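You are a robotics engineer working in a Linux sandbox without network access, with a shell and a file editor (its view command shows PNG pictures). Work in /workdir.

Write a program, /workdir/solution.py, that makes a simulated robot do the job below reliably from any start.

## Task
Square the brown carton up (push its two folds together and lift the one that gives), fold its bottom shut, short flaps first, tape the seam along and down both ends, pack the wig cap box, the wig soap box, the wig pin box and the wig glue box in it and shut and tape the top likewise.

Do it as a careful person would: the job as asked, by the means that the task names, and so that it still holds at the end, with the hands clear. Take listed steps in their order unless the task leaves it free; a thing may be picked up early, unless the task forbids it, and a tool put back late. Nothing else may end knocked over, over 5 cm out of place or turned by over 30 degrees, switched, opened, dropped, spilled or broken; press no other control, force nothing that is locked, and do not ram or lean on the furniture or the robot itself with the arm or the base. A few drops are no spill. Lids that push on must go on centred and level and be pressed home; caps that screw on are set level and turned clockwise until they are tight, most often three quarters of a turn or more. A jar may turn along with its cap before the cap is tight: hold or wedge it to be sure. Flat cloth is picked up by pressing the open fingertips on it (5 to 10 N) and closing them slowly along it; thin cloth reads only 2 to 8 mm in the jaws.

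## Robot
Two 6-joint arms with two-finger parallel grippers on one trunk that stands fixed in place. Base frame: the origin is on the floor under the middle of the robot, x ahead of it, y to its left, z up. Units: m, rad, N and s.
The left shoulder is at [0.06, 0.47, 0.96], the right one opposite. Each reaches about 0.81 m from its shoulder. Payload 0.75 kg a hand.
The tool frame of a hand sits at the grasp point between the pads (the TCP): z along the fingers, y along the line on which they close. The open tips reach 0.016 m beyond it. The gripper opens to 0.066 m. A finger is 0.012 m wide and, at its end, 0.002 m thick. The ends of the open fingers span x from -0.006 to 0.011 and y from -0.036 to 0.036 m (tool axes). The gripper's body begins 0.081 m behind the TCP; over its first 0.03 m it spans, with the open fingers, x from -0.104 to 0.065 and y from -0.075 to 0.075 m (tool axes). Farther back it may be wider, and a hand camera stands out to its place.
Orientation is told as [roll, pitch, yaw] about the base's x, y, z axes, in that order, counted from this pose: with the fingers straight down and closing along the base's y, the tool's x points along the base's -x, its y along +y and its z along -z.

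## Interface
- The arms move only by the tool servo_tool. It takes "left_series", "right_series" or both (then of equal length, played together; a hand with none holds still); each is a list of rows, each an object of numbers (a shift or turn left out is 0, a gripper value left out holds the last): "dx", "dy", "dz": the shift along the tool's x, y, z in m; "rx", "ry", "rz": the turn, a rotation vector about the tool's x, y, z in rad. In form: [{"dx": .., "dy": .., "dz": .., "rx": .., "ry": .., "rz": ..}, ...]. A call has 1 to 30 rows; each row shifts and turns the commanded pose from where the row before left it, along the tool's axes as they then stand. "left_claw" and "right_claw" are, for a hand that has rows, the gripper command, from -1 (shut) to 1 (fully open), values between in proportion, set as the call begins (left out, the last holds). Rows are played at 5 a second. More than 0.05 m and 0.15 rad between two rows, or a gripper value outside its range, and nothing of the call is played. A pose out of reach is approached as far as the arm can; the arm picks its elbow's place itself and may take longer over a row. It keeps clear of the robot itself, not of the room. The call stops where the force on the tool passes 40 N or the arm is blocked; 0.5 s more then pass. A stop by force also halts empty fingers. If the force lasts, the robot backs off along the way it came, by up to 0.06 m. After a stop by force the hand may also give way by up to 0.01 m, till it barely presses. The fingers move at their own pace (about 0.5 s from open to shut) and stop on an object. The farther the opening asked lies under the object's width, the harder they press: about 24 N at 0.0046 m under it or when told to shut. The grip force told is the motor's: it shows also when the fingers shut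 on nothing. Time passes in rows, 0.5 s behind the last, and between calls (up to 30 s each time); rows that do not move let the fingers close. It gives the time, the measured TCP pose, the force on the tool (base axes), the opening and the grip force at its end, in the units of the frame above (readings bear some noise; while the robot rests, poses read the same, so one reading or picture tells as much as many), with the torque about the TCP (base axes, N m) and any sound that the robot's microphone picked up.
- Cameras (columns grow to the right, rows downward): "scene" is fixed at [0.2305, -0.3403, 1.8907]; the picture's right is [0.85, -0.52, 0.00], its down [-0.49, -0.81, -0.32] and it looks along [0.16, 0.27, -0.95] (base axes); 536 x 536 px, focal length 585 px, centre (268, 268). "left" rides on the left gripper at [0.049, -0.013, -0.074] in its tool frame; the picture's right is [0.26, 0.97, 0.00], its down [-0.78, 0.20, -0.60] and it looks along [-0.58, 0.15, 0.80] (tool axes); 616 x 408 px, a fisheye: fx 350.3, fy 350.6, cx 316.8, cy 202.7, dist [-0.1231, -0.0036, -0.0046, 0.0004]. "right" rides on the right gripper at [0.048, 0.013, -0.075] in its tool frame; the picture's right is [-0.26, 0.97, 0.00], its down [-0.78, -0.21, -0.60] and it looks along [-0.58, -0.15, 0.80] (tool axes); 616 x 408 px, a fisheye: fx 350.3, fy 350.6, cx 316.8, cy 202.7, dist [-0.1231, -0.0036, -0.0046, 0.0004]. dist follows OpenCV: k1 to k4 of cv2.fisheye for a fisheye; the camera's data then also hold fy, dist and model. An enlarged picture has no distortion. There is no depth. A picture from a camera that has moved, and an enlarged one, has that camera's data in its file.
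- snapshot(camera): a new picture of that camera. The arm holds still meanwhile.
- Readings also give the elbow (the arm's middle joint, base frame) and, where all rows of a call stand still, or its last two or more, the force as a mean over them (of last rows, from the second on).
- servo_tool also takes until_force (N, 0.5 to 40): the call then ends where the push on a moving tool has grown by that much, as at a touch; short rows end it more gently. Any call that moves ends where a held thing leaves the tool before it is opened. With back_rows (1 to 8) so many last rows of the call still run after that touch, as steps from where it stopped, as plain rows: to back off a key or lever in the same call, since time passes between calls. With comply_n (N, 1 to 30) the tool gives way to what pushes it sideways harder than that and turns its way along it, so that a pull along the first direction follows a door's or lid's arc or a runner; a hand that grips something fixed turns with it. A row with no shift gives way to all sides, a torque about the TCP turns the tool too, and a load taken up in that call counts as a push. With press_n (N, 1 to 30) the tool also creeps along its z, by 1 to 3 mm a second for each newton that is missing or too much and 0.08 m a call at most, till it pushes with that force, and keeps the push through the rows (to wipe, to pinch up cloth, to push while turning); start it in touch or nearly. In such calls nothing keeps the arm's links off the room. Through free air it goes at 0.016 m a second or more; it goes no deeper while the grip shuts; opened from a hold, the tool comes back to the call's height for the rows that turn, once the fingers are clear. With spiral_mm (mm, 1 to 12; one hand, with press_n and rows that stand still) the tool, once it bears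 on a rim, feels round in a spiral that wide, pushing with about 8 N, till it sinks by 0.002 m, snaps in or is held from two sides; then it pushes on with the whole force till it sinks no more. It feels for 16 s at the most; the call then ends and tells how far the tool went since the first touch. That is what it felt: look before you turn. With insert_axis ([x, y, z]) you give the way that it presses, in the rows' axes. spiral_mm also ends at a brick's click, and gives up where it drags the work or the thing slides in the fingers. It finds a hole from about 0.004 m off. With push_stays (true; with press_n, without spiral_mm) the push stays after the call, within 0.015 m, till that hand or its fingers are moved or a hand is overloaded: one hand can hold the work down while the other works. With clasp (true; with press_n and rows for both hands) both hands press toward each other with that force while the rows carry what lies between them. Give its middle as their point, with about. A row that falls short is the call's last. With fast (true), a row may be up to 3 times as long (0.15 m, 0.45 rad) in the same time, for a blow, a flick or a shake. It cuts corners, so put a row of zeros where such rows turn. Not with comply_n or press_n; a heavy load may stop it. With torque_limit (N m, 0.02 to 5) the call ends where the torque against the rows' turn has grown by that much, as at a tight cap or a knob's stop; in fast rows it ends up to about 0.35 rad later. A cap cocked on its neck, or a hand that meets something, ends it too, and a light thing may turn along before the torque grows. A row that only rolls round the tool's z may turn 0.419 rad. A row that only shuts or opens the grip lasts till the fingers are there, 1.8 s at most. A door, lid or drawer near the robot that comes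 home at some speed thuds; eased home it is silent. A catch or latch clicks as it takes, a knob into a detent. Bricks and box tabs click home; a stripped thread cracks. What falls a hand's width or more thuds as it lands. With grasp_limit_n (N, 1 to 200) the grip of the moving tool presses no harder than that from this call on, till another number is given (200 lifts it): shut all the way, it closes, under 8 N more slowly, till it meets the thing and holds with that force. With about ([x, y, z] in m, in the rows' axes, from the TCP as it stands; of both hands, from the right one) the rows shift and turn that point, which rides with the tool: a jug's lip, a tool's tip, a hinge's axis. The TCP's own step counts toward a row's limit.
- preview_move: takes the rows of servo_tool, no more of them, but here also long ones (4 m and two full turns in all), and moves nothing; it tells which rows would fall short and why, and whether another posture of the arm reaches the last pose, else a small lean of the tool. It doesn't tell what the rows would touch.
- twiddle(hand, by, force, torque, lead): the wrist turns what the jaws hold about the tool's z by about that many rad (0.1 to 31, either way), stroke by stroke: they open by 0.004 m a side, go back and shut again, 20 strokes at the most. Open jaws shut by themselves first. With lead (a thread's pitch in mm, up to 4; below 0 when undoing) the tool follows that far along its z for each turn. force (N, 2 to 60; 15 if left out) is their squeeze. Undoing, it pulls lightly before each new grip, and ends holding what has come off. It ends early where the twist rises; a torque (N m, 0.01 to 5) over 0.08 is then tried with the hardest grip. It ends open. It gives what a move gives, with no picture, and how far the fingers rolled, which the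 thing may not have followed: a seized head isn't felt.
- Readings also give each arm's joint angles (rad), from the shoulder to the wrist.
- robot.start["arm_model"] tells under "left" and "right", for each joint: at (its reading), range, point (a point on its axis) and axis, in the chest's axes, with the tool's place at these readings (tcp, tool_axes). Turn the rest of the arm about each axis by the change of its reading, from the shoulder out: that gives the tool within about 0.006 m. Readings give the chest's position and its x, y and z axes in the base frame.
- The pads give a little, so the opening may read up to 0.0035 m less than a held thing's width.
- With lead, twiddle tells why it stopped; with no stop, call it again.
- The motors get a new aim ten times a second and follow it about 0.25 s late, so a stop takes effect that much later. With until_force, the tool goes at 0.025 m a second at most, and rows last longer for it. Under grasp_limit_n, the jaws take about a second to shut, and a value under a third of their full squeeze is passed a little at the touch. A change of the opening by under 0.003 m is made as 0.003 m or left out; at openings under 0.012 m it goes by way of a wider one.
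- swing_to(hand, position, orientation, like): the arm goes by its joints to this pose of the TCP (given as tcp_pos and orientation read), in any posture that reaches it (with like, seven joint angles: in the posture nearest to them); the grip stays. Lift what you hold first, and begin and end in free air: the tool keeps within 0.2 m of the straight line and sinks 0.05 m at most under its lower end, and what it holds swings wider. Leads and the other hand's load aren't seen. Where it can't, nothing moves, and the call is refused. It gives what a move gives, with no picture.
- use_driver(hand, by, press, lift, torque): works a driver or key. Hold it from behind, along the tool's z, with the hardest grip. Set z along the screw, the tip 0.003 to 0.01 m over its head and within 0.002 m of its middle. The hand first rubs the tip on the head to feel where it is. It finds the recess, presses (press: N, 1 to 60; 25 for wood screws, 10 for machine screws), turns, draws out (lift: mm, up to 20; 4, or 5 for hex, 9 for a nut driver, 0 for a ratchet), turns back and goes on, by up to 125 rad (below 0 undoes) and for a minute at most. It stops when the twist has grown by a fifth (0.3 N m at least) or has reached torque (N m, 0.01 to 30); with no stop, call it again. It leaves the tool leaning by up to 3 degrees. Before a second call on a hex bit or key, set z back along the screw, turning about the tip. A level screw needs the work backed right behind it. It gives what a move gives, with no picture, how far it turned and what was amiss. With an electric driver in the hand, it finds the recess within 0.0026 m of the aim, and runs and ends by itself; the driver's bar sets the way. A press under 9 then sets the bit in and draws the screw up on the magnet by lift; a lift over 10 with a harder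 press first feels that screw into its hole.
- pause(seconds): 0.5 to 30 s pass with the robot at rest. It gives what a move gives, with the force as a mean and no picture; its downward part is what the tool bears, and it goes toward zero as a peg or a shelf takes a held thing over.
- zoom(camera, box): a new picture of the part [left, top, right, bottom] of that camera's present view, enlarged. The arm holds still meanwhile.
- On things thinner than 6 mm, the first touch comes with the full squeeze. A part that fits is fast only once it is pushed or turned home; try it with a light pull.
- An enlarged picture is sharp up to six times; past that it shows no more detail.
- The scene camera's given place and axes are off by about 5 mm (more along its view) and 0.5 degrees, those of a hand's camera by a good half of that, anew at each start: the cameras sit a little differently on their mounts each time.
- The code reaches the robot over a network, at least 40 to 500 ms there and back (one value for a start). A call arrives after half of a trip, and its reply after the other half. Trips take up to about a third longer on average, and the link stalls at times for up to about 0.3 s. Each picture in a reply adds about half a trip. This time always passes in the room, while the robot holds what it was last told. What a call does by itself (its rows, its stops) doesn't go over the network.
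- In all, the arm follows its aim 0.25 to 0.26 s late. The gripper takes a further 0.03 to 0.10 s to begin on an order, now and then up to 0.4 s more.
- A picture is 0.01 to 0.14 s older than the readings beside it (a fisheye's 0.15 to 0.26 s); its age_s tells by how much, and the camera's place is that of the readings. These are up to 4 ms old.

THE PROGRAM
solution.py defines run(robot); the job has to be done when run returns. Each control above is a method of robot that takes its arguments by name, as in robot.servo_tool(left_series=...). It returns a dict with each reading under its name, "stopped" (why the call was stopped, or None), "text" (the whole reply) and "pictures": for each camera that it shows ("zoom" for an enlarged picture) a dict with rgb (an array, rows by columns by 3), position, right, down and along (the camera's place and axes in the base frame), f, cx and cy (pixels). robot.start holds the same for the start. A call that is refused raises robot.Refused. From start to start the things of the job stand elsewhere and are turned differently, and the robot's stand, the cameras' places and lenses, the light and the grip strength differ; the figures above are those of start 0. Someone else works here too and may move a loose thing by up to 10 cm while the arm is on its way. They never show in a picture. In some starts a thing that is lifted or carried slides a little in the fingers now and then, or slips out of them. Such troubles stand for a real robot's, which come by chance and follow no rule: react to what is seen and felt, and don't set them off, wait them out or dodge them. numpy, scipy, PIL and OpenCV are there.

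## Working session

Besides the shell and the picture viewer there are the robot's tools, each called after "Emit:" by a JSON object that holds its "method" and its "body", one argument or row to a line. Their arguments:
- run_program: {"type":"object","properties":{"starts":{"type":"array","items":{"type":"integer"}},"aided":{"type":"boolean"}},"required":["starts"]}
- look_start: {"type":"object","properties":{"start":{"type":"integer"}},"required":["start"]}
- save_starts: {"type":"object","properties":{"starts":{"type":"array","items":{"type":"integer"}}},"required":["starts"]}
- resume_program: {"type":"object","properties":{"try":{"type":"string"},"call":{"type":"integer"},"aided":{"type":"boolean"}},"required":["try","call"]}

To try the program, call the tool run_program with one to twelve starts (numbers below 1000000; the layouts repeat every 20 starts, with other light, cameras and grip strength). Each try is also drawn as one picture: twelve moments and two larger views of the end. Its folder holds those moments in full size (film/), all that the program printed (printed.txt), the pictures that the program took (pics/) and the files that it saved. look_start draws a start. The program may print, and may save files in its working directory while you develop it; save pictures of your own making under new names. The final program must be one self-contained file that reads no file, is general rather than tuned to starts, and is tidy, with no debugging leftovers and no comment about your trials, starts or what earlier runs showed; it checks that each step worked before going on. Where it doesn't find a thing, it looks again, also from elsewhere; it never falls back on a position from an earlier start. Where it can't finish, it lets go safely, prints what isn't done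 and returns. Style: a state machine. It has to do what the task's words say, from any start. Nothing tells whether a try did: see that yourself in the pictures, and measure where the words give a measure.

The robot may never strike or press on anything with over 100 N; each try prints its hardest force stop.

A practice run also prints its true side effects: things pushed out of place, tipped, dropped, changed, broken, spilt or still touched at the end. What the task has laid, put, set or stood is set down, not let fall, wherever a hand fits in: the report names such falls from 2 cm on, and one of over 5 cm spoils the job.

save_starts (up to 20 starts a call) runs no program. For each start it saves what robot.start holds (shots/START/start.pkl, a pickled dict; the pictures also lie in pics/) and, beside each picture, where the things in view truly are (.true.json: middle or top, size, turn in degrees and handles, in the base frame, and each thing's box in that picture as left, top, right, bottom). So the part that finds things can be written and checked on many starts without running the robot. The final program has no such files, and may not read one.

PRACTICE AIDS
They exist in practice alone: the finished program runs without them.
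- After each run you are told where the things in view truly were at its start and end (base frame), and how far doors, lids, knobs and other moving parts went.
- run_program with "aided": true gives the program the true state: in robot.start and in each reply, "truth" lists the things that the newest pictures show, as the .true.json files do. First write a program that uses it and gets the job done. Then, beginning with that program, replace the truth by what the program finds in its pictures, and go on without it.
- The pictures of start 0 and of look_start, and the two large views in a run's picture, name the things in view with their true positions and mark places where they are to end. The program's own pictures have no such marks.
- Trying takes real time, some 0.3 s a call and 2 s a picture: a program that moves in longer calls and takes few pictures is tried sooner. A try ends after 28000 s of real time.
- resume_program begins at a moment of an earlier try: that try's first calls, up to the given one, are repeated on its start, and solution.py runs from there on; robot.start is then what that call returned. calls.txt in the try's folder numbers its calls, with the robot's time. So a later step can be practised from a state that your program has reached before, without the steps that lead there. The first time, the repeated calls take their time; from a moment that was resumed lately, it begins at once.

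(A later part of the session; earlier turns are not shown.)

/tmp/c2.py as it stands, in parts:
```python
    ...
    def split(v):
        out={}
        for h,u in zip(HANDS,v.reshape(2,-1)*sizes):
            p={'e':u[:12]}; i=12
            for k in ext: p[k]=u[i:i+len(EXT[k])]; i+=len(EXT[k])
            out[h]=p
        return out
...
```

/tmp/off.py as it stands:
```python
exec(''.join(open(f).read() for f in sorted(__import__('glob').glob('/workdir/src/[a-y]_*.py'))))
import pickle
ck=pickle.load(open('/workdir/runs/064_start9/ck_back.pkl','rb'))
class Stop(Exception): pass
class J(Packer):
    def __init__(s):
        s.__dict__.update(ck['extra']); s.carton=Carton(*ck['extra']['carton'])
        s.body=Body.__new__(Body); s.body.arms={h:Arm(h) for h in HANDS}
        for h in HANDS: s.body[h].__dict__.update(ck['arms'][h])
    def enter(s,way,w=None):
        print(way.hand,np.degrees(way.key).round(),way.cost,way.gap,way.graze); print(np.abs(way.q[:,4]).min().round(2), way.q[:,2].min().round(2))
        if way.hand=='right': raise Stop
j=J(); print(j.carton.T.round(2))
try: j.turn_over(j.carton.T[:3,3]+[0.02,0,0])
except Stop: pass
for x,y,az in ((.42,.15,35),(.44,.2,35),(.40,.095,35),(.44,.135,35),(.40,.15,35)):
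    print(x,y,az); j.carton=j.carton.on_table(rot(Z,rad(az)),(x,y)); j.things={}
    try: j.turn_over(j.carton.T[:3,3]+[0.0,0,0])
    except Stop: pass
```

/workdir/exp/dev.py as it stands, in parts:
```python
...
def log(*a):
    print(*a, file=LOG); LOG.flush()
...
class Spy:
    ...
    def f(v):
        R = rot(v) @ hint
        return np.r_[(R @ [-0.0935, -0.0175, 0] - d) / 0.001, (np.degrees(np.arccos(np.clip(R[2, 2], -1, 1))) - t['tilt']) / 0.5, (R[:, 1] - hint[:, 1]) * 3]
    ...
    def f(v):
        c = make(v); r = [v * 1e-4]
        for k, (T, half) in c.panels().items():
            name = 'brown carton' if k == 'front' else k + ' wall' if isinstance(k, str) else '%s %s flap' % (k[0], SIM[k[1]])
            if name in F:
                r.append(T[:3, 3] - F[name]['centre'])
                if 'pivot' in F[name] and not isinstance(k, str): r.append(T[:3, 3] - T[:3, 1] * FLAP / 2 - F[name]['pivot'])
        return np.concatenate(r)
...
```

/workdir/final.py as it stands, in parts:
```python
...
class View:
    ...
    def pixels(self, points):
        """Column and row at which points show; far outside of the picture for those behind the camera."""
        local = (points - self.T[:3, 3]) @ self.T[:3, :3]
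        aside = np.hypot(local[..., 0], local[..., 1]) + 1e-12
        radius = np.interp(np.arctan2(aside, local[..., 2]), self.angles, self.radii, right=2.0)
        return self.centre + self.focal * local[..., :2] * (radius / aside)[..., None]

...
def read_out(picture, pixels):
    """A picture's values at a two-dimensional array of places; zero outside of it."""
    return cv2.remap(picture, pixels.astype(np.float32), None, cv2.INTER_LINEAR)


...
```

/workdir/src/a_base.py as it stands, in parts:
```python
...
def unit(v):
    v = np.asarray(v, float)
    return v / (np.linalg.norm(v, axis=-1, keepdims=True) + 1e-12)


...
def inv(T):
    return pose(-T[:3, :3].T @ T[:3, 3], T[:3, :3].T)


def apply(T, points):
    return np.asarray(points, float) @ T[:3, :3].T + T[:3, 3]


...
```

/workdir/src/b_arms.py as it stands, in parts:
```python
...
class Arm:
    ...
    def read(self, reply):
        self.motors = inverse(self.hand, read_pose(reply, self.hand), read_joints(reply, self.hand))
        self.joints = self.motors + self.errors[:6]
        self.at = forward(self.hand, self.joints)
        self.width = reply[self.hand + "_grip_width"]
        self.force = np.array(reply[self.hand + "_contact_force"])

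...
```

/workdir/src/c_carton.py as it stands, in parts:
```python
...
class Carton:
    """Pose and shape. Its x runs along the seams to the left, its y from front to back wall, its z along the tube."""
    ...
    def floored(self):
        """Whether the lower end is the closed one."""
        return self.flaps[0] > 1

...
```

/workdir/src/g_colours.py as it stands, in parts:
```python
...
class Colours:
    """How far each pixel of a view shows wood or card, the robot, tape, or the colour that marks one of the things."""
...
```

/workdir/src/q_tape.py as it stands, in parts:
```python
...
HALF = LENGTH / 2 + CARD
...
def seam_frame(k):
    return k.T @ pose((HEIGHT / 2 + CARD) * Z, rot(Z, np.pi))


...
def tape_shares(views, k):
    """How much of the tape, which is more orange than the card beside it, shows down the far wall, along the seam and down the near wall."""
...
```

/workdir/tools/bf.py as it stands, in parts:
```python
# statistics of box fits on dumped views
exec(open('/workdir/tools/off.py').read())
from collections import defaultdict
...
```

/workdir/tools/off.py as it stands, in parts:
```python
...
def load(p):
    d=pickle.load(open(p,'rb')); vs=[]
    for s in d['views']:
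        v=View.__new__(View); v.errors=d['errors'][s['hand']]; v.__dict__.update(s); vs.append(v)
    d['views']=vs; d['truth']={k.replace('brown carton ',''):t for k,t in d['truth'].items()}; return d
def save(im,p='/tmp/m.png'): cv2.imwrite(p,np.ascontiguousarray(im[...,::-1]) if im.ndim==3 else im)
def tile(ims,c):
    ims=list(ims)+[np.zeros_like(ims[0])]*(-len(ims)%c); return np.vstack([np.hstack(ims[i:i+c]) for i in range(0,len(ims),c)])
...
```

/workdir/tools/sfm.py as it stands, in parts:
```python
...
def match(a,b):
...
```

```bash
cd /workdir && cat > tools/tp.py <<'E'
# tp.py RUN:call ... -> rectified end walls and top (from each view) with shares
import os; exec(open('/workdir/tools/off.py').read())
rows=[]
for a in sys.argv[1:]:
    r,c=a.split(':'); d=load(glob.glob('/workdir/runs/%s/v_%s_look.pkl'%(r,c))[0]); k=d['k'] if 'k' in d else d['carton']; S=seam_frame(k)
    print(a,[x for x in d if x not in('views','truth','errors')],tape_shares(d['views'],k))
    ims=[]
    for v in d['views']:
        side=np.sign(apply(inv(S),v.T[:3,3])[0])
        y,z=np.meshgrid(np.arange(-0.09,0.09,0.0005),np.arange(0.03,-0.11,-0.0005))
        P=np.stack([np.where(z<0,side*HALF,side*(HALF-z)),y,np.minimum(z,0)],-1)
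        px=v.pixels(apply(S,P.reshape(-1,3))).reshape(*y.shape,2).astype(np.float32)
        im=cv2.remap(v.rgb,px[...,0],px[...,1],cv2.INTER_CUBIC)
        w=cv2.remap(Colours(v).warmth,px[...,0],px[...,1],cv2.INTER_CUBIC); w=np.clip((w-np.median(w))*800+100,0,255).astype(np.uint8)
        w=np.dstack([w]*3)
        for zz in (0,0.008,0.03):
            for yy in (-0.05,0.05,-0.006,0.006): cv2.circle(w,(int((yy+0.09)/0.0005),int((0.03+zz)/0.0005)),2,(255,0,0),-1)
        cv2.putText(im,'%s %+d'%(a[4:],side),(4,270),0,0.5,(255,255,255),1)
        ims+=[im,w]
    rows.append(np.hstack(ims))
save(np.vstack(rows))
E
for s in 59 66 61 70 69; do grep -B1 "  tape \[" runs/104_start$s/log.txt >/dev/null; echo $s $(grep -A12 "STATE inspect" runs/104_start$s/log.txt | grep -o "STATE inspect \[[0-9]*") ; ls runs/104_start$s | grep -A1 "_tape" | grep look | tr '\n' ' '; echo; done; python3 tools/tp.py 104_start59:592 104_start59:659
```

```text
59 STATE inspect [260 STATE inspect [585 STATE inspect [652
v_267_look.pkl v_592_look.pkl v_659_look.pkl 
66 STATE inspect [277 STATE inspect [610
v_284_look.pkl v_617_look.pkl 
61 STATE inspect [252 STATE inspect [601
v_259_look.pkl v_608_look.pkl 
70 STATE inspect [218 STATE inspect [314 STATE inspect [409 STATE inspect [766
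v_225_look.pkl v_321_look.pkl v_416_look.pkl v_773_look.pkl 
69 STATE inspect [232 STATE inspect [324 STATE inspect [651
v_239_look.pkl v_331_look.pkl v_658_look.pkl Traceback (most recent call last):
  File "/workdir/tools/tp.py", line 5, in <module>
    r,c=a.split(':'); d=load(glob.glob('/workdir/runs/%s/v_%s_look.pkl'%(r,c))[0]); k=d['k'] if 'k' in d else d['carton']; S=seam_frame(k)
                                                                                                                             ~~~~~~~~~~^^^
  File "<string>", line 1672, in seam_frame
AttributeError: 'tuple' object has no attribute 'T'
```

```bash
cd /workdir && grep -n -A8 "def kcheck" exp/dev2.py | head -14; grep -n -A8 "def dump_views" exp/*.py | head -12
```

```text
60:    def kcheck(self, views, k, q, fits):
61-        t = self.truek(k) if self.aided() else None
62-        log('  SEEN', self.kstr(k), 'q%.2f' % q, I_(sorted((f[1] for f in fits), reverse=True)[:4]), '| true ' + self.kstr(t) if t else '')
63-        pk = lambda c: (c.T, c.corner, c.flaps)
64-        self.dump('look', views, carton=pk(t or k), belief=pk(self.carton), seen=pk(k), maybe=[pk(c) for c in self.maybe])
65-    def tcheck(self, name, T, q, colours):
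66-        t = self.robot.fresh.get(name) or self.robot.truth.get(name)
67-        log('  FOUND', name, I_(T[:3, 3] * 1000), 'y%.0f q%.2f' % (np.degrees(np.arctan2(T[1, 0], T[0, 0])), q), '| true %s y%s t%s' % (I_(np.array(t['centre']) * 1000), t['yaw'], t.get('tilt')) if t else '')
68-        if len(colours) < 3: self.dump(name.split()[1], [c.view for c in colours], name_=name, T=T)
exp/dev2.py:11:def dump_views(j, name, views, **more):
exp/dev2.py-12-    pickle.dump(dict(views=[dict(v.__dict__) for v in views], truth=dict(j.robot.truth), fresh=list(j.robot.fresh), errors={h: j.body[h].errors for h in HANDS},
exp/dev2.py-13-                     joints={h: (j.body[h].joints, j.body[h].width) for h in HANDS}, **more), open('v_%s.pkl' % name, 'wb'))
exp/dev2.py-14-
exp/dev2.py-15-# dev wrapper for the state machine: logs against the truth when aided, dumps views, checkpoints at each state
exp/dev2.py-16-I_ = lambda v: ','.join('%d' % round(x) for x in v)
exp/dev2.py-17-class DevJob(Job):
exp/dev2.py-18-    def __init__(self, robot):
exp/dev2.py-19-        b, extra = begin(robot)
```

```bash
cd /workdir && sed -i "s/k=d\['k'\] if 'k' in d else d\['carton'\]/k=Carton(*d['seen'])/; s/print(a,\[x for x in d if x not in('views','truth','errors')\],/print(a,/" tools/tp.py && python3 tools/tp.py 104_start59:592 104_start59:659 104_start66:617 104_start61:608
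```

```text
104_start59:592 [0.167 1.    1.   ]
104_start59:659 [0.833 1.    1.   ]
104_start66:617 [0.833 1.    0.667]
104_start61:608 [0.667 1.    1.   ]
```

View /tmp/m.png

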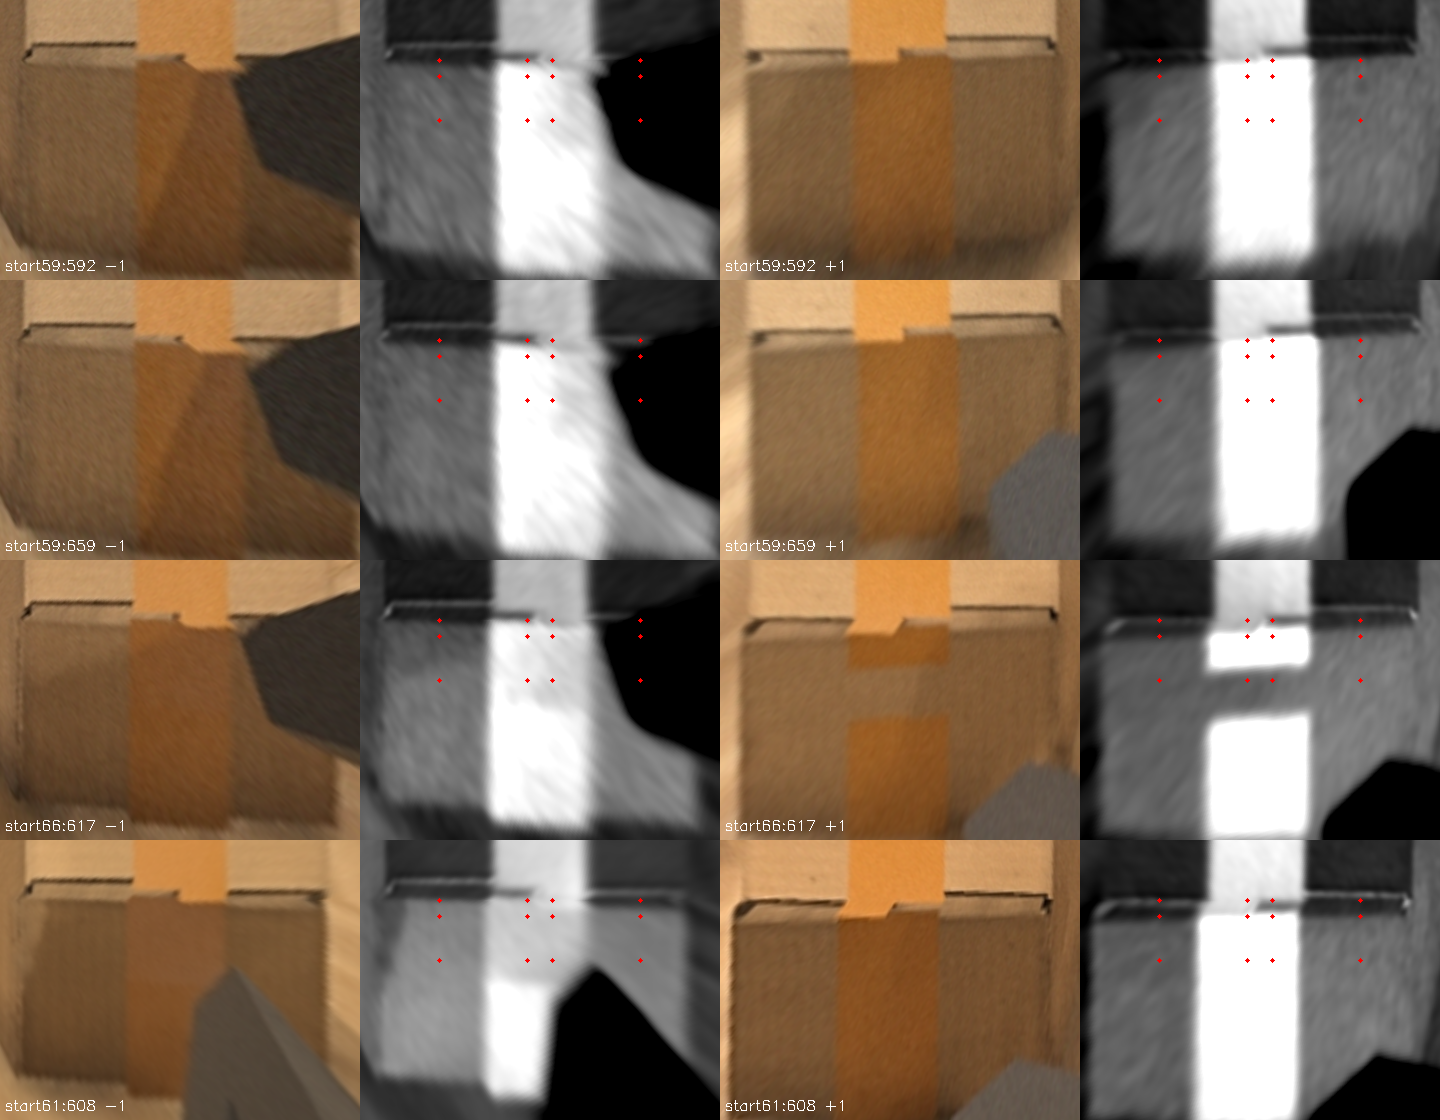

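```bash
cd /workdir; ls keep | head -50; ls *.png keep/*.png 2>/dev/null
```

```text
082_start4
082_start9
cal_3.pkl
cal_9.pkl
d090
src_090
src_095
src_096
src_101
src_102
src_104
views
```

```bash
cd /workdir && cat > /tmp/lf.py <<'E'
exec(open('/workdir/tools/off.py').read())
d=load('/workdir/runs/104_start61/v_cal.pkl'); t=d['truth']; 
print([ (k,v) for k,v in t.items() if 'leaf' in k])
c=np.array([0.66,0.11,0.873])
best=[]
for v in d['views']:
    p=v.pixels(c[None])[0]; best.append((np.linalg.norm(p-[316,203])/200+np.linalg.norm(v.T[:3,3]-c)*2,v))
best.sort(key=lambda b:b[0])
save(tile([b[1].rgb for b in best[:4]],2))
E
python3 /tmp/lf.py
```

```text
[('carton leaflet', {'name': 'carton leaflet', 'centre': [0.659, 0.11, 0.873], 'size': [0.42, 0.193, 0.265], 'yaw': -80.0, 'tilt': 0, 'foot_top_z': [0.74, 1.005]})]
```

View /tmp/m.png

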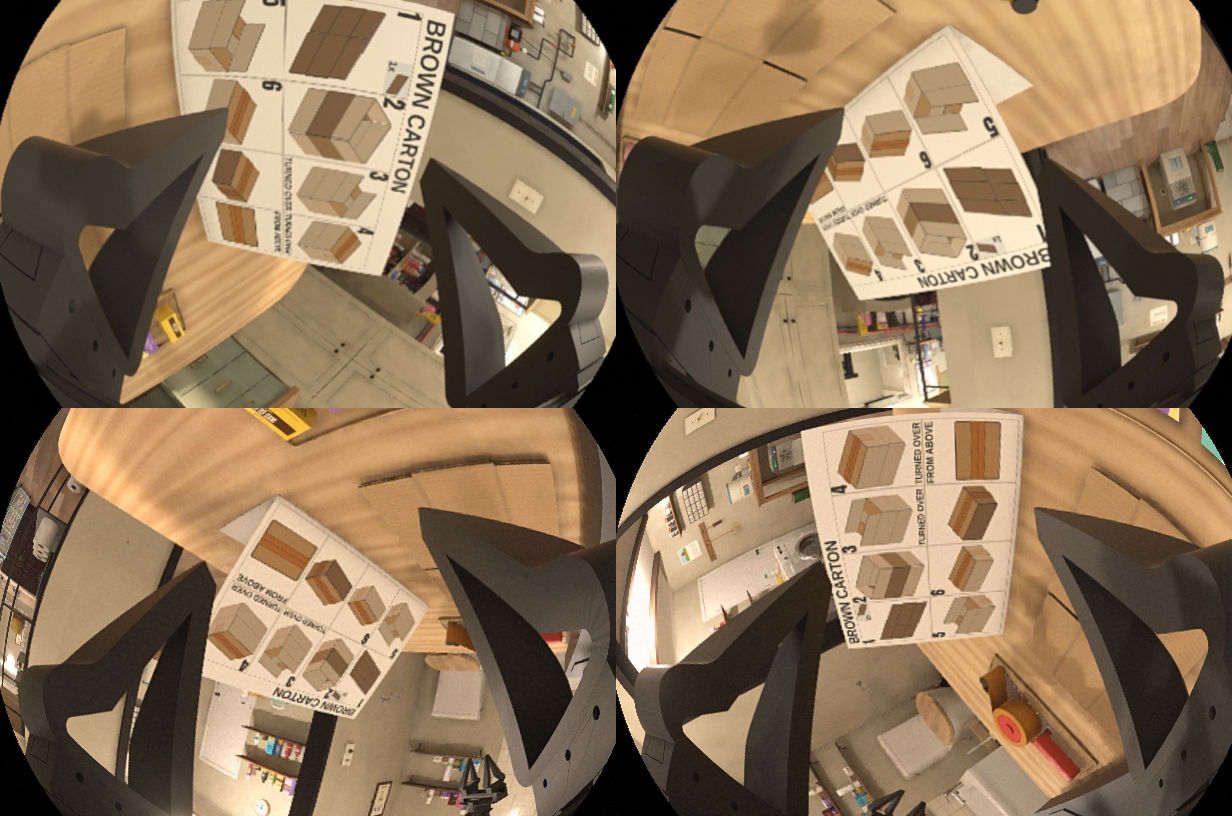

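```bash
cd /workdir && cat >> /tmp/lf.py <<'E'
a=best[0][1].rgb[0:270,170:400]; b=best[3][1].rgb[0:250,180:420]
a=cv2.resize(np.rot90(a,1),None,fx=3,fy=3,interpolation=cv2.INTER_CUBIC); b=cv2.resize(np.rot90(b,-1),None,fx=3,fy=3,interpolation=cv2.INTER_CUBIC)
h=min(len(a),len(b)); save(np.hstack([a[:h],b[:h]]))
E
python3 /tmp/lf.py >/dev/null
```

```text
(no output)
```

View /tmp/m.png

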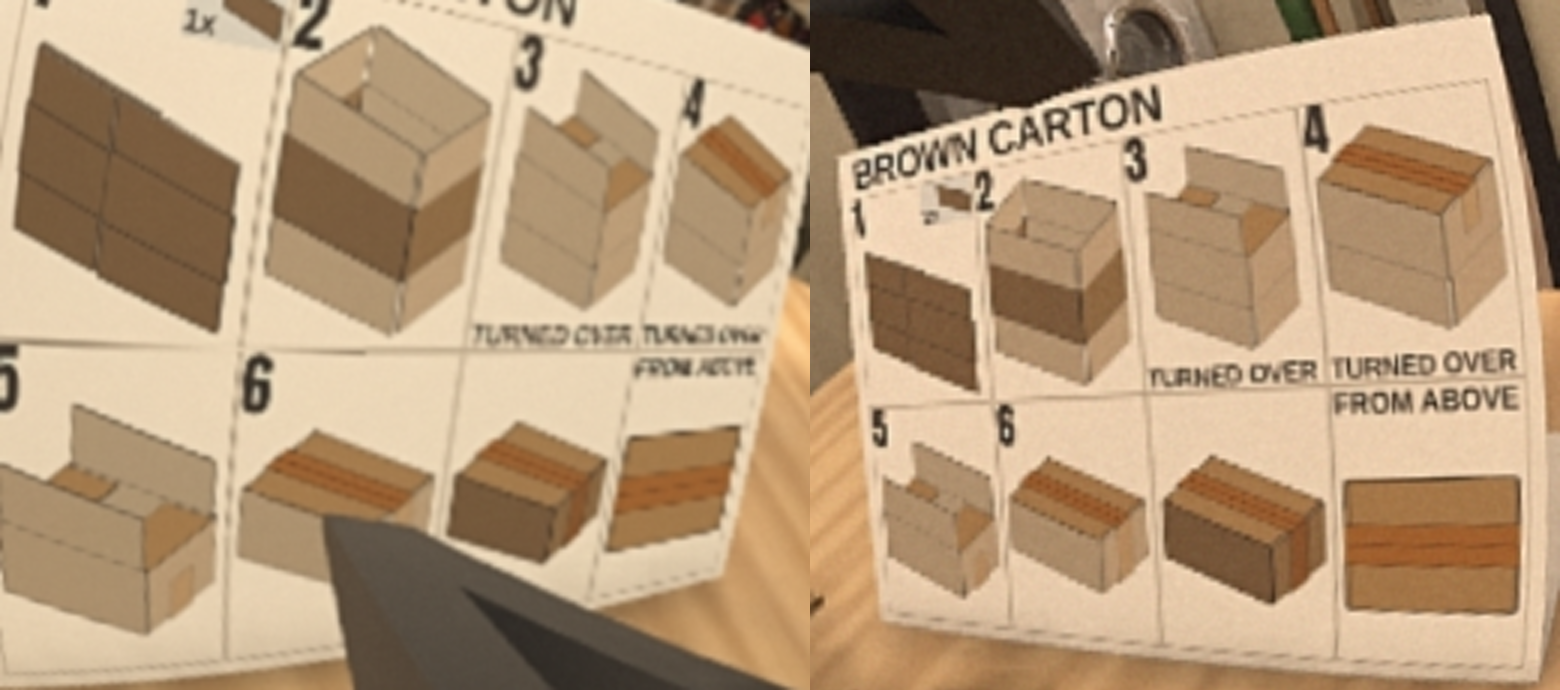

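```bash
cd /workdir; awk '/STATE tape/{n++} n==2' runs/104_start66/log.txt | sed 's/ R m .* | gun/ | gun/; s/axis.*//' | grep -v "travel\|cost" | cut -c1-190 | sed -n '/0.104, 0.012/,/STATE put_back/p'; cat > tools/tails.py <<'E'
# tails.py RUN... -> tape profile down both end walls for each inspection
import os,re; exec(open('/workdir/tools/off.py').read())
zs=np.arange(0.004,0.1,0.004)
for r in sys.argv[1:]:
    L=open('/workdir/runs/%s/log.txt'%r).read()
    looks=sorted(int(f.split('_')[-2]) for f in glob.glob('/workdir/runs/%s/v_*_look.pkl'%r))
    for m in re.finditer(r'STATE inspect \[(\d+)',L):
        c=min(n for n in looks if n>int(m.group(1))); d=load('/workdir/runs/%s/v_%03d_look.pkl'%(r,c)); k=Carton(*d['seen']); S=seam_frame(k)
        out=[]
        for side in (-1,1):
            P=apply(S,[(side*HALF,0,-z) for z in zs]+np.outer((-0.05,0.05,-0.006,0.006),Y)[:,None]); s=np.zeros(len(zs),int)
            for v in d['views']:
                C=Colours(v); w,f=read_out(np.dstack([C.warmth,C.free]),v.pixels(P)).transpose(2,0,1)
                seen=(f>0.99)&(unit(v.T[:3,3]-P)@S[:3,:3]@(side*X)>0.2); card=np.where(seen,w,-np.inf)[:2].max(0)
                ok=np.isfinite(card)&seen[2:].all(0); s=np.maximum(s,ok*(1+((w>card+0.04)[2:].all(0))))
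            out.append(''.join('?.#'[i] for i in s))
        print(r,c,'top' if k.floored() else 'bot',*out)
E
python3 tools/tails.py 104_start{63,66,68,61,54,62,73,77,59,70,69} 101_start{44,47,35,36,38,39}
```

```text
[577 t1085] [0.104, 0.012, 8.0, 0.0, 0.0, 6.5] L m -3,-2,0 F -3,-5,-3 w21.7 | gun pinch -46,-15,17 pivot 132 play -0.6 roller 108,-2,10 lean 8 
[578 t1088] [0.138, 0.02, 54.0, 0.0, 0.0, 0.0] L m 1,0,0 F -13,-12,-5 w21.7 | gun pinch -45,-17,18 pivot 132 play -1.0 roller 146,0,12 lean 52 
[579 t1089] [0.138, -0.019, 54.0, 0.0, 0.0, 0.0] L m 1,-1,1 F 2,2,1 w21.7 | gun pinch -45,-17,18 pivot 132 play -0.6 roller 145,-2,-25 lean 52 
  .. call 580 servo_tool ['heard: rip']
[580 t1090] [0.13, -0.019, 52.0, -0.105, -3.5, 0.0] L m -2,-1,-5 F 13,12,-7 w22.6 | gun pinch -46,-17,19 pivot 132 play -4.5 roller 128,-3,-27 lean 52 
[581 t1092] [0.124, -0.044, 52.0, -0.105, -3.5, 0.0] L m -2,0,1 F 6,1,2 w22.9 | gun pinch -46,-17,18 pivot 131 play -5.2 roller 126,1,-49 lean 51 
[582 t1093] [0.124, -0.044, 44.0, -0.105, -3.5, 0.0] L m -4,0,0 F 13,14,-9 w23.2 | gun pinch -46,-17,18 pivot 131 play -6.1 roller 127,1,-50 lean 43 
  .. call 583 servo_tool ['heard: snap']
[583 t1094] [0.124, -0.044, 38.0, -0.105, -3.5, 0.0] L m -3,-1,1 F 14,15,-7 w23.2 | gun pinch -46,-16,18 pivot 132 play -6.1 roller 130,-2,-50 lean 37 
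STATE put_back [585 t1099]
104_start63 257 bot ###########............. ################........
104_start63 602 top ?####################### ########################
104_start66 284 bot ################........ ###############.........
104_start66 617 top ??###################### ######.....#############
104_start68 253 bot ################........ ###############.........
104_start68 580 top ######################## ########################
104_start61 259 bot ############???????????? ################........
104_start61 608 top #####??????????????????? ########################
104_start54 266 bot #################....... ###############.........
104_start54 590 top ######################## ########################
104_start62 258 bot ################...????? ################........
104_start62 622 top ######################## ########################
104_start73 252 bot ################........ ###############.........
104_start73 595 top ######################## ######.....#############
104_start77 270 bot ###############......... ################........
104_start77 596 top ###############????????? ########################
104_start59 267 bot ##############.......... ###############.........
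104_start59 592 top ??????################## ########################
104_start59 659 top ??###################### ########################
104_start70 225 bot ........................ ........................
104_start70 321 bot ###############......... ........................
104_start70 416 bot ###############......... ###############.........
104_start70 773 top ######################## ########################
104_start69 239 bot .........#######........ ###############.........
104_start69 331 bot ###############......... ################........
104_start69 658 top ######################## ########################
101_start44 253 bot ##########.............. ################........
101_start44 595 top ######################## ########################
101_start47 253 bot ################......?. ################........
101_start47 587 top ######################## ########################
101_start35 253 bot ###########.......?..... #################.......
101_start35 606 top ######################## ########################
101_start36 320 bot ################........ ###############.........
101_start36 653 top ######################## ########################
101_start38 249 bot ###########............. ################........
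101_start38 605 top ######################## ########################
101_start39 254 bot #........######......... ###############.........
101_start39 344 bot ###############......... ###############.........
101_start39 681 top ######################## ########################
```

```bash
cd /workdir && cat > tools/nw.sh <<'E'
# nw.sh RUN.. : near-wall steps of every taping (compact)
cd /workdir; for r in "$@"; do awk '/STATE tape/{printf "\n%s ", r} /0.138, -0.019/{p=1;next} /STATE put_back|TROUBLE/{p=0} p&&/heard/{h=($0~/rip/?"R":"") ($0~/snap/?"S":"");next} p{match($0,/\[[-0-9.]*, [-0-9.]*, [0-9]*/);a=substr($0,RSTART+1,RLENGTH-1); gsub(/0\./,"",a); gsub(/ /,"",a); match($0,/L m [-0-9]*/);m=substr($0,RSTART+4,RLENGTH-4); match($0,/w2[0-9.]*/); w=substr($0,RSTART+1,RLENGTH-1); match($0,/roller [-0-9,]*/);ro=substr($0,RSTART+7,RLENGTH-7); match($0,/axis [-0-9,]*/);ax=substr($0,RSTART+5,RLENGTH-5); sub(/,5[67],/,"/",ax); if(a!~/,38|,32|,44$/) printf "| %s lag%s w%s r%s ax%s %s ", a,m,w,ro,ax,h; h=""}' r=${r/_start/_} runs/$r/log.txt; done; echo
E
bash tools/nw.sh 104_start{63,66,68,61,54,62,73,77,59,70,69} | cut -c1-330
```

```text
104_63 | 13,-019,52 lag-3 w22.4 r122,8,-20 ax1/1  | 124,-019,52 lag0 w22.8 r123,11,-23 ax3/1 R | 119,-044,52 lag2 w22.8 r121,10,-48 ax2/1 R 
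104_63 | 13,-019,52 lag-1 w22.4 r121,8,-17 ax0/1  | 124,-019,52 lag-1 w22.8 r122,10,-24 ax2/0  | 118,-019,52 lag2 w23.1 r122,13,-25 ax2/1 R | 112,-044,52 lag2 w23.8 r119,13,-50 ax-3/5 R 
104_66 | 13,-019,52 lag-3 w22.6 r129,-3,-23 ax-1/1  | 124,-019,52 lag-1 w23.2 r127,-2,-24 ax0/1 R | 119,-044,52 lag2 w23.2 r128,1,-51 ax0/2 R 
104_66 | 13,-019,52 lag-2 w22.6 r128,-3,-27 ax-1/1 R | 124,-044,52 lag-2 w22.9 r126,1,-49 ax-1/2  
104_68 | 13,-019,52 lag-1 w22.1 r134,-3,-18 ax0/1 R | 124,-044,52 lag2 w22.2 r133,-3,-43 ax0/1 R 
104_68 | 13,-019,52 lag0 w21.9 r132,-3,-19 ax0/0 R | 124,-044,52 lag2 w22.1 r131,-3,-40 ax-1/1 R 
104_61 | 13,-019,52 lag-4 w23.0 r128,0,-25 ax1/1  | 124,-019,52 lag1 w23.0 r127,1,-24 ax2/1 R | 119,-044,52 lag1 w23.6 r128,3,-53 ax0/3 R 
104_61 | 13,-019,52 lag-2 w22.4 r124,-1,-22 ax-1/1  | 124,-019,52 lag-2 w23.0 r124,-3,-25 ax-2/1  | 118,-019,52 lag-1 w23.4 r124,-2,-27 ax-2/2  | 112,-044,52 lag2 w23.6 r123,0,-54 ax-3/3 R 
104_54 | 13,-019,52 lag0 w22.2 r123,4,-13 ax0/2 R | 124,-044,52 lag2 w22.2 r124,7,-39 ax2/2 R 
104_54 | 13,-019,52 lag0 w22.0 r122,0,-14 ax-1/1 R | 124,-044,52 lag1 w22.0 r122,3,-37 ax-1/2 R 
104_62 | 13,-019,52 lag1 w22.1 r121,3,-15 ax1/0 R | 124,-044,52 lag3 w22.3 r121,7,-42 ax1/1 R 
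104_62 | 13,-019,52 lag0 w22.0 r121,6,-15 ax-1/1  | 124,-019,52 lag2 w22.4 r120,5,-16 ax-1/1 R | 119,-044,52 lag2 w22.7 r120,5,-45 ax-2/2 R 
104_73 | 13,-019,52 lag-2 w22.8 r128,1,-21 ax-1/1  | 124,-019,52 lag-1 w23.2 r128,3,-25 ax0/1  | 118,-019,52 lag2 w23.6 r127,1,-27 ax-2/2 R | 112,-044,52 lag3 w24.3 r127,-1,-55 ax-5/4 R 
104_73 | 13,-019,52 lag-3 w22.4 r123,-3,-22 ax-1/0 R | 124,-044,52 lag-2 w22.6 r126,1,-46 ax-2/1  
104_77 | 13,-019,52 lag1 w21.8 r126,1,-15 ax-1/1 R | 124,-044,52 lag2 w22.1 r126,4,-40 ax1/1  
104_77 | 13,-019,52 lag0 w21.8 r126,2,-14 ax-1/1 R | 124,-044,52 lag2 w22.0 r125,3,-39 ax0/1 R 
104_59 | 13,-019,52 lag1 w21.9 r126,-1,-20 ax-1/1 R | 124,-044,52 lag2 w22.2 r126,1,-47 ax0/1 R 
104_59 | 13,-019,52 lag-1 w21.9 r122,-3,-18 ax-2/0  | 124,-019,52 lag1 w22.2 r120,-1,-19 ax-2/1 R | 119,-044,52 lag2 w22.2 r121,-2,-47 ax-3/1 R 
104_70 | 13,-019,52 lag-1 w22.2 r127,6,-19 ax0/1  | 124,-019,52 lag-1 w22.6 r126,10,-23 ax3/0  | 118,-019,52 lag3 w22.6 r126,12,-24 ax3/1  | 112,-019,52 lag7 w22.9 r126,11,-27 ax3/1  | 11,-044,52 lag6 w22.9 r125,9,-52 ax3/1  
104_70 | 13,-019,52 lag-3 w22.2 r125,5,-20 ax0/0  | 124,-019,52 lag0 w22.2 r127,8,-23 ax1/1  | 118,-019,52 lag0 w22.9 r125,8,-26 ax1/1  | 112,-019,52 lag5 w22.9 r124,7,-28 ax1/1 R | 108,-044,52 lag6 w22.9 r124,7,-53 ax1/1 R 
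104_70 | 13,-019,52 lag-1 w22.2 r128,2,-22 ax0/0  | 124,-019,52 lag0 w22.6 r128,3,-25 ax-1/1  | 118,-019,52 lag1 w22.9 r128,2,-28 ax-1/1 R | 112,-044,52 lag5 w23.3 r126,4,-52 ax0/1 R 
104_69 | 13,-019,52 lag1 w22.4 r128,-4,-19 ax1/0 R | 124,-044,52 lag2 w22.8 r128,-1,-46 ax2/0 R 
104_69 | 13,-019,52 lag-1 w22.1 r125,-2,-16 ax1/0  | 124,-019,52 lag1 w22.4 r125,0,-19 ax2/0  | 118,-019,52 lag2 w22.8 r124,2,-22 ax3/0 R | 112,-044,52 lag5 w22.8 r125,3,-50 ax3/1 R 
104_69 | 13,-019,52 lag0 w22.4 r127,0,-22 ax1/0 R | 124,-044,52 lag0 w22.8 r130,5,-47 ax3/1 R 
```

```bash
cd /workdir && awk '/STATE fetch/{n++} n==3' runs/104_start59/log.txt | sed 's/ R m .* | gun/ | gun/; s/axis.*own/own/' | grep -v "travel\|cost" | cut -c1-170 | head -24; echo; grep -h -B7 -A3 "TROUBLE" runs/104_start62/log.txt runs/104_start61/log.txt | grep -v "travel\|cost" | cut -c1-200; grep -h -B6 -A2 "come down on the wig" runs/104_start70/log.txt | grep -v "travel\|cost" | cut -c1-200
```

```text
STATE fetch [592 t1372]
  FOUND red tape gun 355,447,773 y-8 q0.94 | true 350,449,773 y-8.0 t0
  FOUND red tape gun 369,448,773 y-8 q0.77 | true 350,449,773 y-8.0 t0
[606 t1405] gripped L m -1,0,0 F -7,5,0 w21.9 | gun pinch -89,-18,4 pivot 0 play 0.3 roller -210,-197,-70 lean 90 own 85 90 grip 17.7
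[607 t1409] lifted L m 1,-1,0 F 11,-5,-8 w21.9 | gun pinch -98,-20,11 pivot 107 play 0.4 roller -280,-203,-27 lean 19 own -0 23 grip 18.4
[608 t1411] hangs L m 0,0,2 F 9,-4,-8 w21.9 | gun pinch -103,-20,11 pivot 131 play 0.0 roller -199,-255,-47 lean -1 own -0 -1 grip 6.7
[610 t1415] stands L m 0,0,-1 F 1,1,7 w21.9 | gun pinch -105,-20,10 pivot 131 play -0.6 roller -202,-245,-91 lean 11 own 20 -1 grip 18.6
[611 t1417] open L m 0,1,-1 F -1,1,1 w25.8 | gun pinch -105,-21,16 pivot 131 play -0.6 roller -201,-247,-90 lean 11 own 20 -0 grip 0.2
[612 t1419] slid L m 0,-1,2 F 0,2,7 w25.8 | gun pinch -47,-22,14 pivot 131 play -1.7 roller -201,-249,-90 lean 11 own 19 -0 grip 0.2
[614 t1422] lifted L m 0,-2,0 F -1,1,-14 w22.5 | gun pinch -81,-20,22 pivot 130 play -1.7 roller -202,-261,-84 lean 11 own 19 1 grip 30.3
    refused
  HELD -82,-20,20 125,-1 q0.83
[625 t1442] held L m 1,2,1 F 4,-7,-6 w21.6 | gun pinch -83,-20,22 pivot 124 play -0.8 roller -28,12,43 lean -1 own -1 6 grip 31.1
    TROUBLE the gun sits badly in the fingers
STATE retreat [625 t1442]
STATE put_back [628 t1448]
    refused
  HELD -81,-20,18 125,-1 q0.82
[637 t1462] held L m 0,1,1 F 1,-5,-5 w21.6 | gun pinch -84,-19,22 pivot 124 play -1.1 roller -26,-3,79 lean -1 own -1 1 grip 31.3
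[639 t1467] above L m 0,0,0 F -1,0,3 w21.6 | gun pinch -85,-20,22 pivot 124 play -0.8 roller -202,-248,-40 lean 12 own 20 1 grip 30.7
[640 t1469] stands L m -1,3,5 F 0,1,12 w21.6 | gun pinch -84,-20,22 pivot 126 play -0.2 roller -206,-252,-90 lean 13 own 22 -0 grip 31.1
[641 t1471] open L m 0,2,0 F -2,-1,5 w25.8 | gun pinch -80,-21,20 pivot 125 play 1.1 roller -209,-253,-90 lean 14 own 23 -0 grip 0.0
[642 t1473] slid L m 0,0,0 F 7,-10,-5 w25.8 | gun pinch -97,-21,11 pivot 110 play 0.3 roller -209,-253,-90 lean 13 own 21 0 grip 0.4
[643 t1475] shut L m -1,0,0 F 7,-11,0 w21.9 | gun pinch -96,-20,11 pivot 110 play 0.5 roller -208,-253,-90 lean 13 own 22 0 grip 18.3

  FOUND wig cap box 383,-370,761 y102 q0.60 | true 386,-372,761 y-78.0 t0
  FOUND wig cap box 382,-371,761 y103 q0.59 | true 386,-372,761 y-78.0 t0
  [335 t669] down L m -1,0,-1 w66 R m -1,0,0 w66 |  in carton -24,-372,-31 in tool 6,4,18 yaw -78.0 tilt 0
  .. call 337 servo_tool ['stopped in row 3 (right hand): the held thing left the tool; the commanded pose is now the measured one']
    TROUBLE a move was stopped: stopped in row 3 (right hand): the held thing left the tool; the commanded pose is now the measured one
STATE retreat [337 t674]
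STATE count [340 t678]
--
STATE pack [401 t821]
  FOUND wig glue box 474,-257,759 y94 q0.85 | true 473,-256,759 y-86.0 t0
  FOUND wig glue box 416,-286,759 y102 q0.53 | true 407,-258,759 y-86.0 t0
    TROUBLE the wig glue box has been moved
STATE retreat [411 t836]
STATE look [414 t841]
  FOUND wig cap box 244,-176,761 y84 q0.75 | true 242,-180,761 y-96.0 t0
  .. call 491 servo_tool ["right hand out of reach, approached as far as the arm can: row 1 (row 1: the arm would meet the robot's body; short by 0.004 m and 0.0 rad)"]
  FOUND wig cap box 243,-175,761 y84 q0.70 | true 242,-180,761 y-96.0 t0
  .. call 494 servo_tool ["right hand out of reach, approached as far as the arm can: row 1 (row 1: the arm would meet the robot's body; short by 0.004 m and 0.0 rad)"]
    TROUBLE the fingers have come down on the wig cap box
STATE retreat [494 t902]
STATE look [497 t906]
```

```bash
cd /workdir && cat src/r_pack.py | sed -n '/def pick_box/,$p'; grep -c "meet the robot" runs/10[14]_start*/log.txt; grep -h -B9 -A22 "come down on the wig" runs/104_start70/log.txt | cut -c1-170
```

```text
    def pick_box(self, name):
        """Take a box by its long sides and lift it."""
        size, arm = 2 * self.things[name][1][[1, 0, 2]], self.body["right"]
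        width = min(size[0] + 0.022, JAW)
        options = [((lean, roll), ((lean - 18) / 15) ** 2 + (roll / 12) ** 2,
                    [shifted(self.things[name][0] @ pose(R=rot(Z, turn)) @ box_hold(size, rad(lean), rad(roll)), rise * Z) for rise in (0.06, 0)])
                   for turn in rad([90, -90]) for lean in (18, 26, 34) for roll in (-22, -15, -8, 0, 8, 15, 22)]
        self.pick = choose("right", options, hand_balls("right", width), TRUNK + self.carton.blocks(), None, arm.joints)
        self.enter(self.pick, width)
        self.body.move(0.08, right=shifted(self.pick.path[1], 0.026 * Z))
        self.body.settle("right", tries=1)
        if not self.stays(name, "right"):
            raise Trouble("the %s has been moved" % name)
        self.fumbled.add(name)
        self.body.move(0.05, right=self.pick.path[1])
        if arm.miss()[2] > 0.006:
            raise Trouble("the fingers have come down on the %s" % name)
        self.bcheck(name, "down")
        self.body.grip(rows=5, limit=GENTLE, right=0.0)
        if not size[0] - 0.007 < arm.width < size[0] / np.cos(rad(self.pick.key[1])) + 0.006:
            self.body.grip(rows=2, right=width)
            raise Trouble("the fingers aren't on the long sides of the %s" % name)
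        del self.things[name]
        self.size, corners = size, box_rim(size)
        self.loads["right"] = np.c_[apply(inv(box_hold(size, rad(self.pick.key[0]), 0)), corners - 0.006 * np.sign(corners)), np.full(len(corners), 0.006)]
        self.body.move(0.12, right=self.pick.path[0])
        self.bcheck(name, "lifted")

    def release_box(self):
        self.body.grip(rows=2, right=self.body["right"].width + 0.012)
        self.loads["right"] = NO_LOAD

    def return_box(self):
        """Set the held box down where it was taken."""
        self.enter(self.pick)
        self.body.move(0.06, right=shifted(self.pick.path[1], 0.002 * Z))
        self.release_box()
        self.body.move(0.12, right=self.pick.path[0])

    def stow_box(self, name):
        """Lower the held box into the middle of the carton, move it over to its place and let go once it has swung level there."""
        size, (slot, level), k, pick = self.size, SLOTS[name], self.carton, self.pick
        aside = min(WIDTH / 2 - size[1] / 2 - 0.011, 0.018)
        roll = np.sign(slot) * rad(22)

        def held(x, y, z, lean, roll=0.0, swung=False):
            hold = box_hold(size, rad(lean if swung else pick.key[0]), 0)
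            R = box_hold(size, rad(lean), roll)[:3, :3] @ hold[:3, :3].T
            return k.T @ pose([x, y, FLOOR + z - (box_rim(size) @ R[2]).min()], R) @ hold

        def lowering(lean, more):
            inside = [held(0, aside, 0.07, lean + more / 4), held(slot * 0.9, aside, 0.045, lean, roll)] if slot else [held(0, aside, level + 0.035, lean + more / 6)]
            return [held(0, 0, 0.185, lean + more), held(0, aside / 2, 0.12, lean + more * 0.7)] + inside + [held(slot, aside, level + 0.004, lean, roll, True)]

        options = [((lean, more), ((lean - pick.key[0]) / 12) ** 2 + (more / 15) ** 2, lowering(lean, more)) for lean in (10, 14, 18, 22, 26) for more in (0, 8, 16)]
        scene = [(k.blocks(), [])] * len(options[0][2])
        way = choose("right", options, hand_balls("right", size[0]), self.fixed(), lambda key: scene, self.body["right"].joints, 0.012)
        self.enter(way)
        self.bcheck(name, "over")
        self.body.move(0.1, right=way.path[1:-1])
        self.bcheck(name, "in")
        if np.linalg.norm(self.body["right"].miss()) > 0.012:
            raise Trouble("the %s has caught on the carton" % name)
        self.body.move(0.06, right=way.path[-1])
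        self.bcheck(name, "low")
        self.release_box()
        self.fumbled.discard(name)
        self.bcheck(name, "let go")
        self.body.move(0.15, right=way.path[-2::-1])
        self.bcheck(name, "out")

    def lies_inside(self, name):
        """Whether a look from above shows a box in the carton."""
        k = self.carton
        self.watch("right", k.T[:3, 3], [(0, -0.04, 0.3), (-0.03, -0.07, 0.3), (0, -0.1, 0.28)])
        if not self.found(name, [Colours(view) for view in self.views("right")], TRAY_FLOOR + SLOTS[name][1]):
            return False
        inside = distances(self.things[name][0][:3, 3], [(k.T, np.array([LENGTH, WIDTH, 2 * HEIGHT]) / 2)]) < 0
        if inside:
            del self.things[name]
        return inside
runs/101_start31/log.txt:0
runs/101_start35/log.txt:0
runs/101_start36/log.txt:1
runs/101_start38/log.txt:0
runs/101_start39/log.txt:0
runs/101_start43/log.txt:0
runs/101_start44/log.txt:0
runs/101_start46/log.txt:0
runs/101_start47/log.txt:0
runs/101_start48/log.txt:0
runs/104_start51/log.txt:0
runs/104_start54/log.txt:0
runs/104_start59/log.txt:0
runs/104_start61/log.txt:0
runs/104_start62/log.txt:0
runs/104_start63/log.txt:0
runs/104_start66/log.txt:0
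runs/104_start68/log.txt:0
runs/104_start69/log.txt:0
runs/104_start70/log.txt:2
runs/104_start73/log.txt:0
runs/104_start77/log.txt:0
STATE pack [483 t884]
    right (0, 20) cost 0.3 gap 54 graze inf [ 0.63 -0.11  2.26  0.61  1.07  0.34] [ 0.63 -0.11  2.26  0.61  1.07  0.34]
    travel right 0.5 2
  FOUND wig cap box 244,-176,761 y84 q0.75 | true 242,-180,761 y-96.0 t0
    right (34, -8) cost 3.2 gap 14 graze inf [ 0.74  0.13  2.42  1.21  0.51 -1.74] [ 0.74  0.35  2.43  1.64  0.47 -2.22]
    travel right 1.4 2
  .. call 491 servo_tool ["right hand out of reach, approached as far as the arm can: row 1 (row 1: the arm would meet the robot's body; short by 0.004 m and 0.0 rad)"]
  FOUND wig cap box 243,-175,761 y84 q0.70 | true 242,-180,761 y-96.0 t0
  .. call 494 servo_tool ["right hand out of reach, approached as far as the arm can: row 1 (row 1: the arm would meet the robot's body; short by 0.004 m and 0.0 rad)"]
    TROUBLE the fingers have come down on the wig cap box
STATE retreat [494 t902]
STATE look [497 t906]
    left (0, 280) cost 0.1 gap 145 graze inf [-0.16 -0.27  2.44 -1.45  1.16 -0.48] [-0.16 -0.27  2.44 -1.45  1.16 -0.48]
    travel left 0.5 2
    right (0, 220) cost 0.3 gap 157 graze inf [ 0.92 -0.46  2.23 -0.35  0.75 -1.34] [ 0.92 -0.46  2.23 -0.35  0.75 -1.34]
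    travel right 1.3 2
  SEEN 387,-2,792 az5 ez 0,0,10 co89 fl -34,-3,-36,-1 q0.10 360 | true 387,-2,792 az4 ez 0,0,10 co88 fl -36,0,-36,0
STATE pack [505 t914]
    right (0, 180) cost 0.2 gap 46 graze inf [ 1.43 -0.29  2.53 -0.92  0.78 -1.25] [ 1.43 -0.29  2.53 -0.92  0.78 -1.25]
    travel right 0.5 2
  FOUND wig cap box 244,-176,761 y84 q0.54 | true 242,-180,761 y-96.0 t0
    right (34, -15) cost 3.2 gap 24 graze inf [ 0.68  0.17  2.37  1.15  0.64 -1.67] [ 0.68  0.38  2.38  1.45  0.58 -2.03]
    travel right 1.9 3
  FOUND wig cap box 244,-175,761 y83 q0.71 | true 242,-180,761 y-96.0 t0
  [516 t931] down L m 2,0,1 w66 R m -1,1,0 w66 |  in carton -160,-165,-31 in tool 12,-1,11 yaw -96.0 tilt 0
  [518 t934] lifted L m 2,0,1 w66 R m -2,0,0 w54 |  in carton -161,-167,27 in tool 14,-1,12 yaw -97.0 tilt 4
    right (14, 8) cost 4.9 gap 8 graze inf [ 0.87  0.6   1.03  0.28  1.25 -0.84] [ 0.93  0.91  1.07  0.2   0.99 -0.83]
    travel right 2.0 2
  [520 t939] over L m 2,0,1 w66 R m 0,0,0 w54 |  in carton 1,-8,173 in tool 14,-1,13 yaw -85.0 tilt 15
  [521 t942] in L m 2,0,1 w66 R m 0,-1,-3 w52 |  in carton 0,7,15 in tool 15,0,14 yaw -86.0 tilt 19
  [522 t944] low L m 3,0,1 w66 R m 1,0,-2 w51 |  in carton 1,9,-28 in tool 13,1,17 yaw -87.0 tilt 3
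  [523 t945] let go L m 3,0,1 w66 R m 2,1,-2 w63 |  in carton 1,9,-31 in tool 15,1,19 yaw -87.0 tilt 0
```

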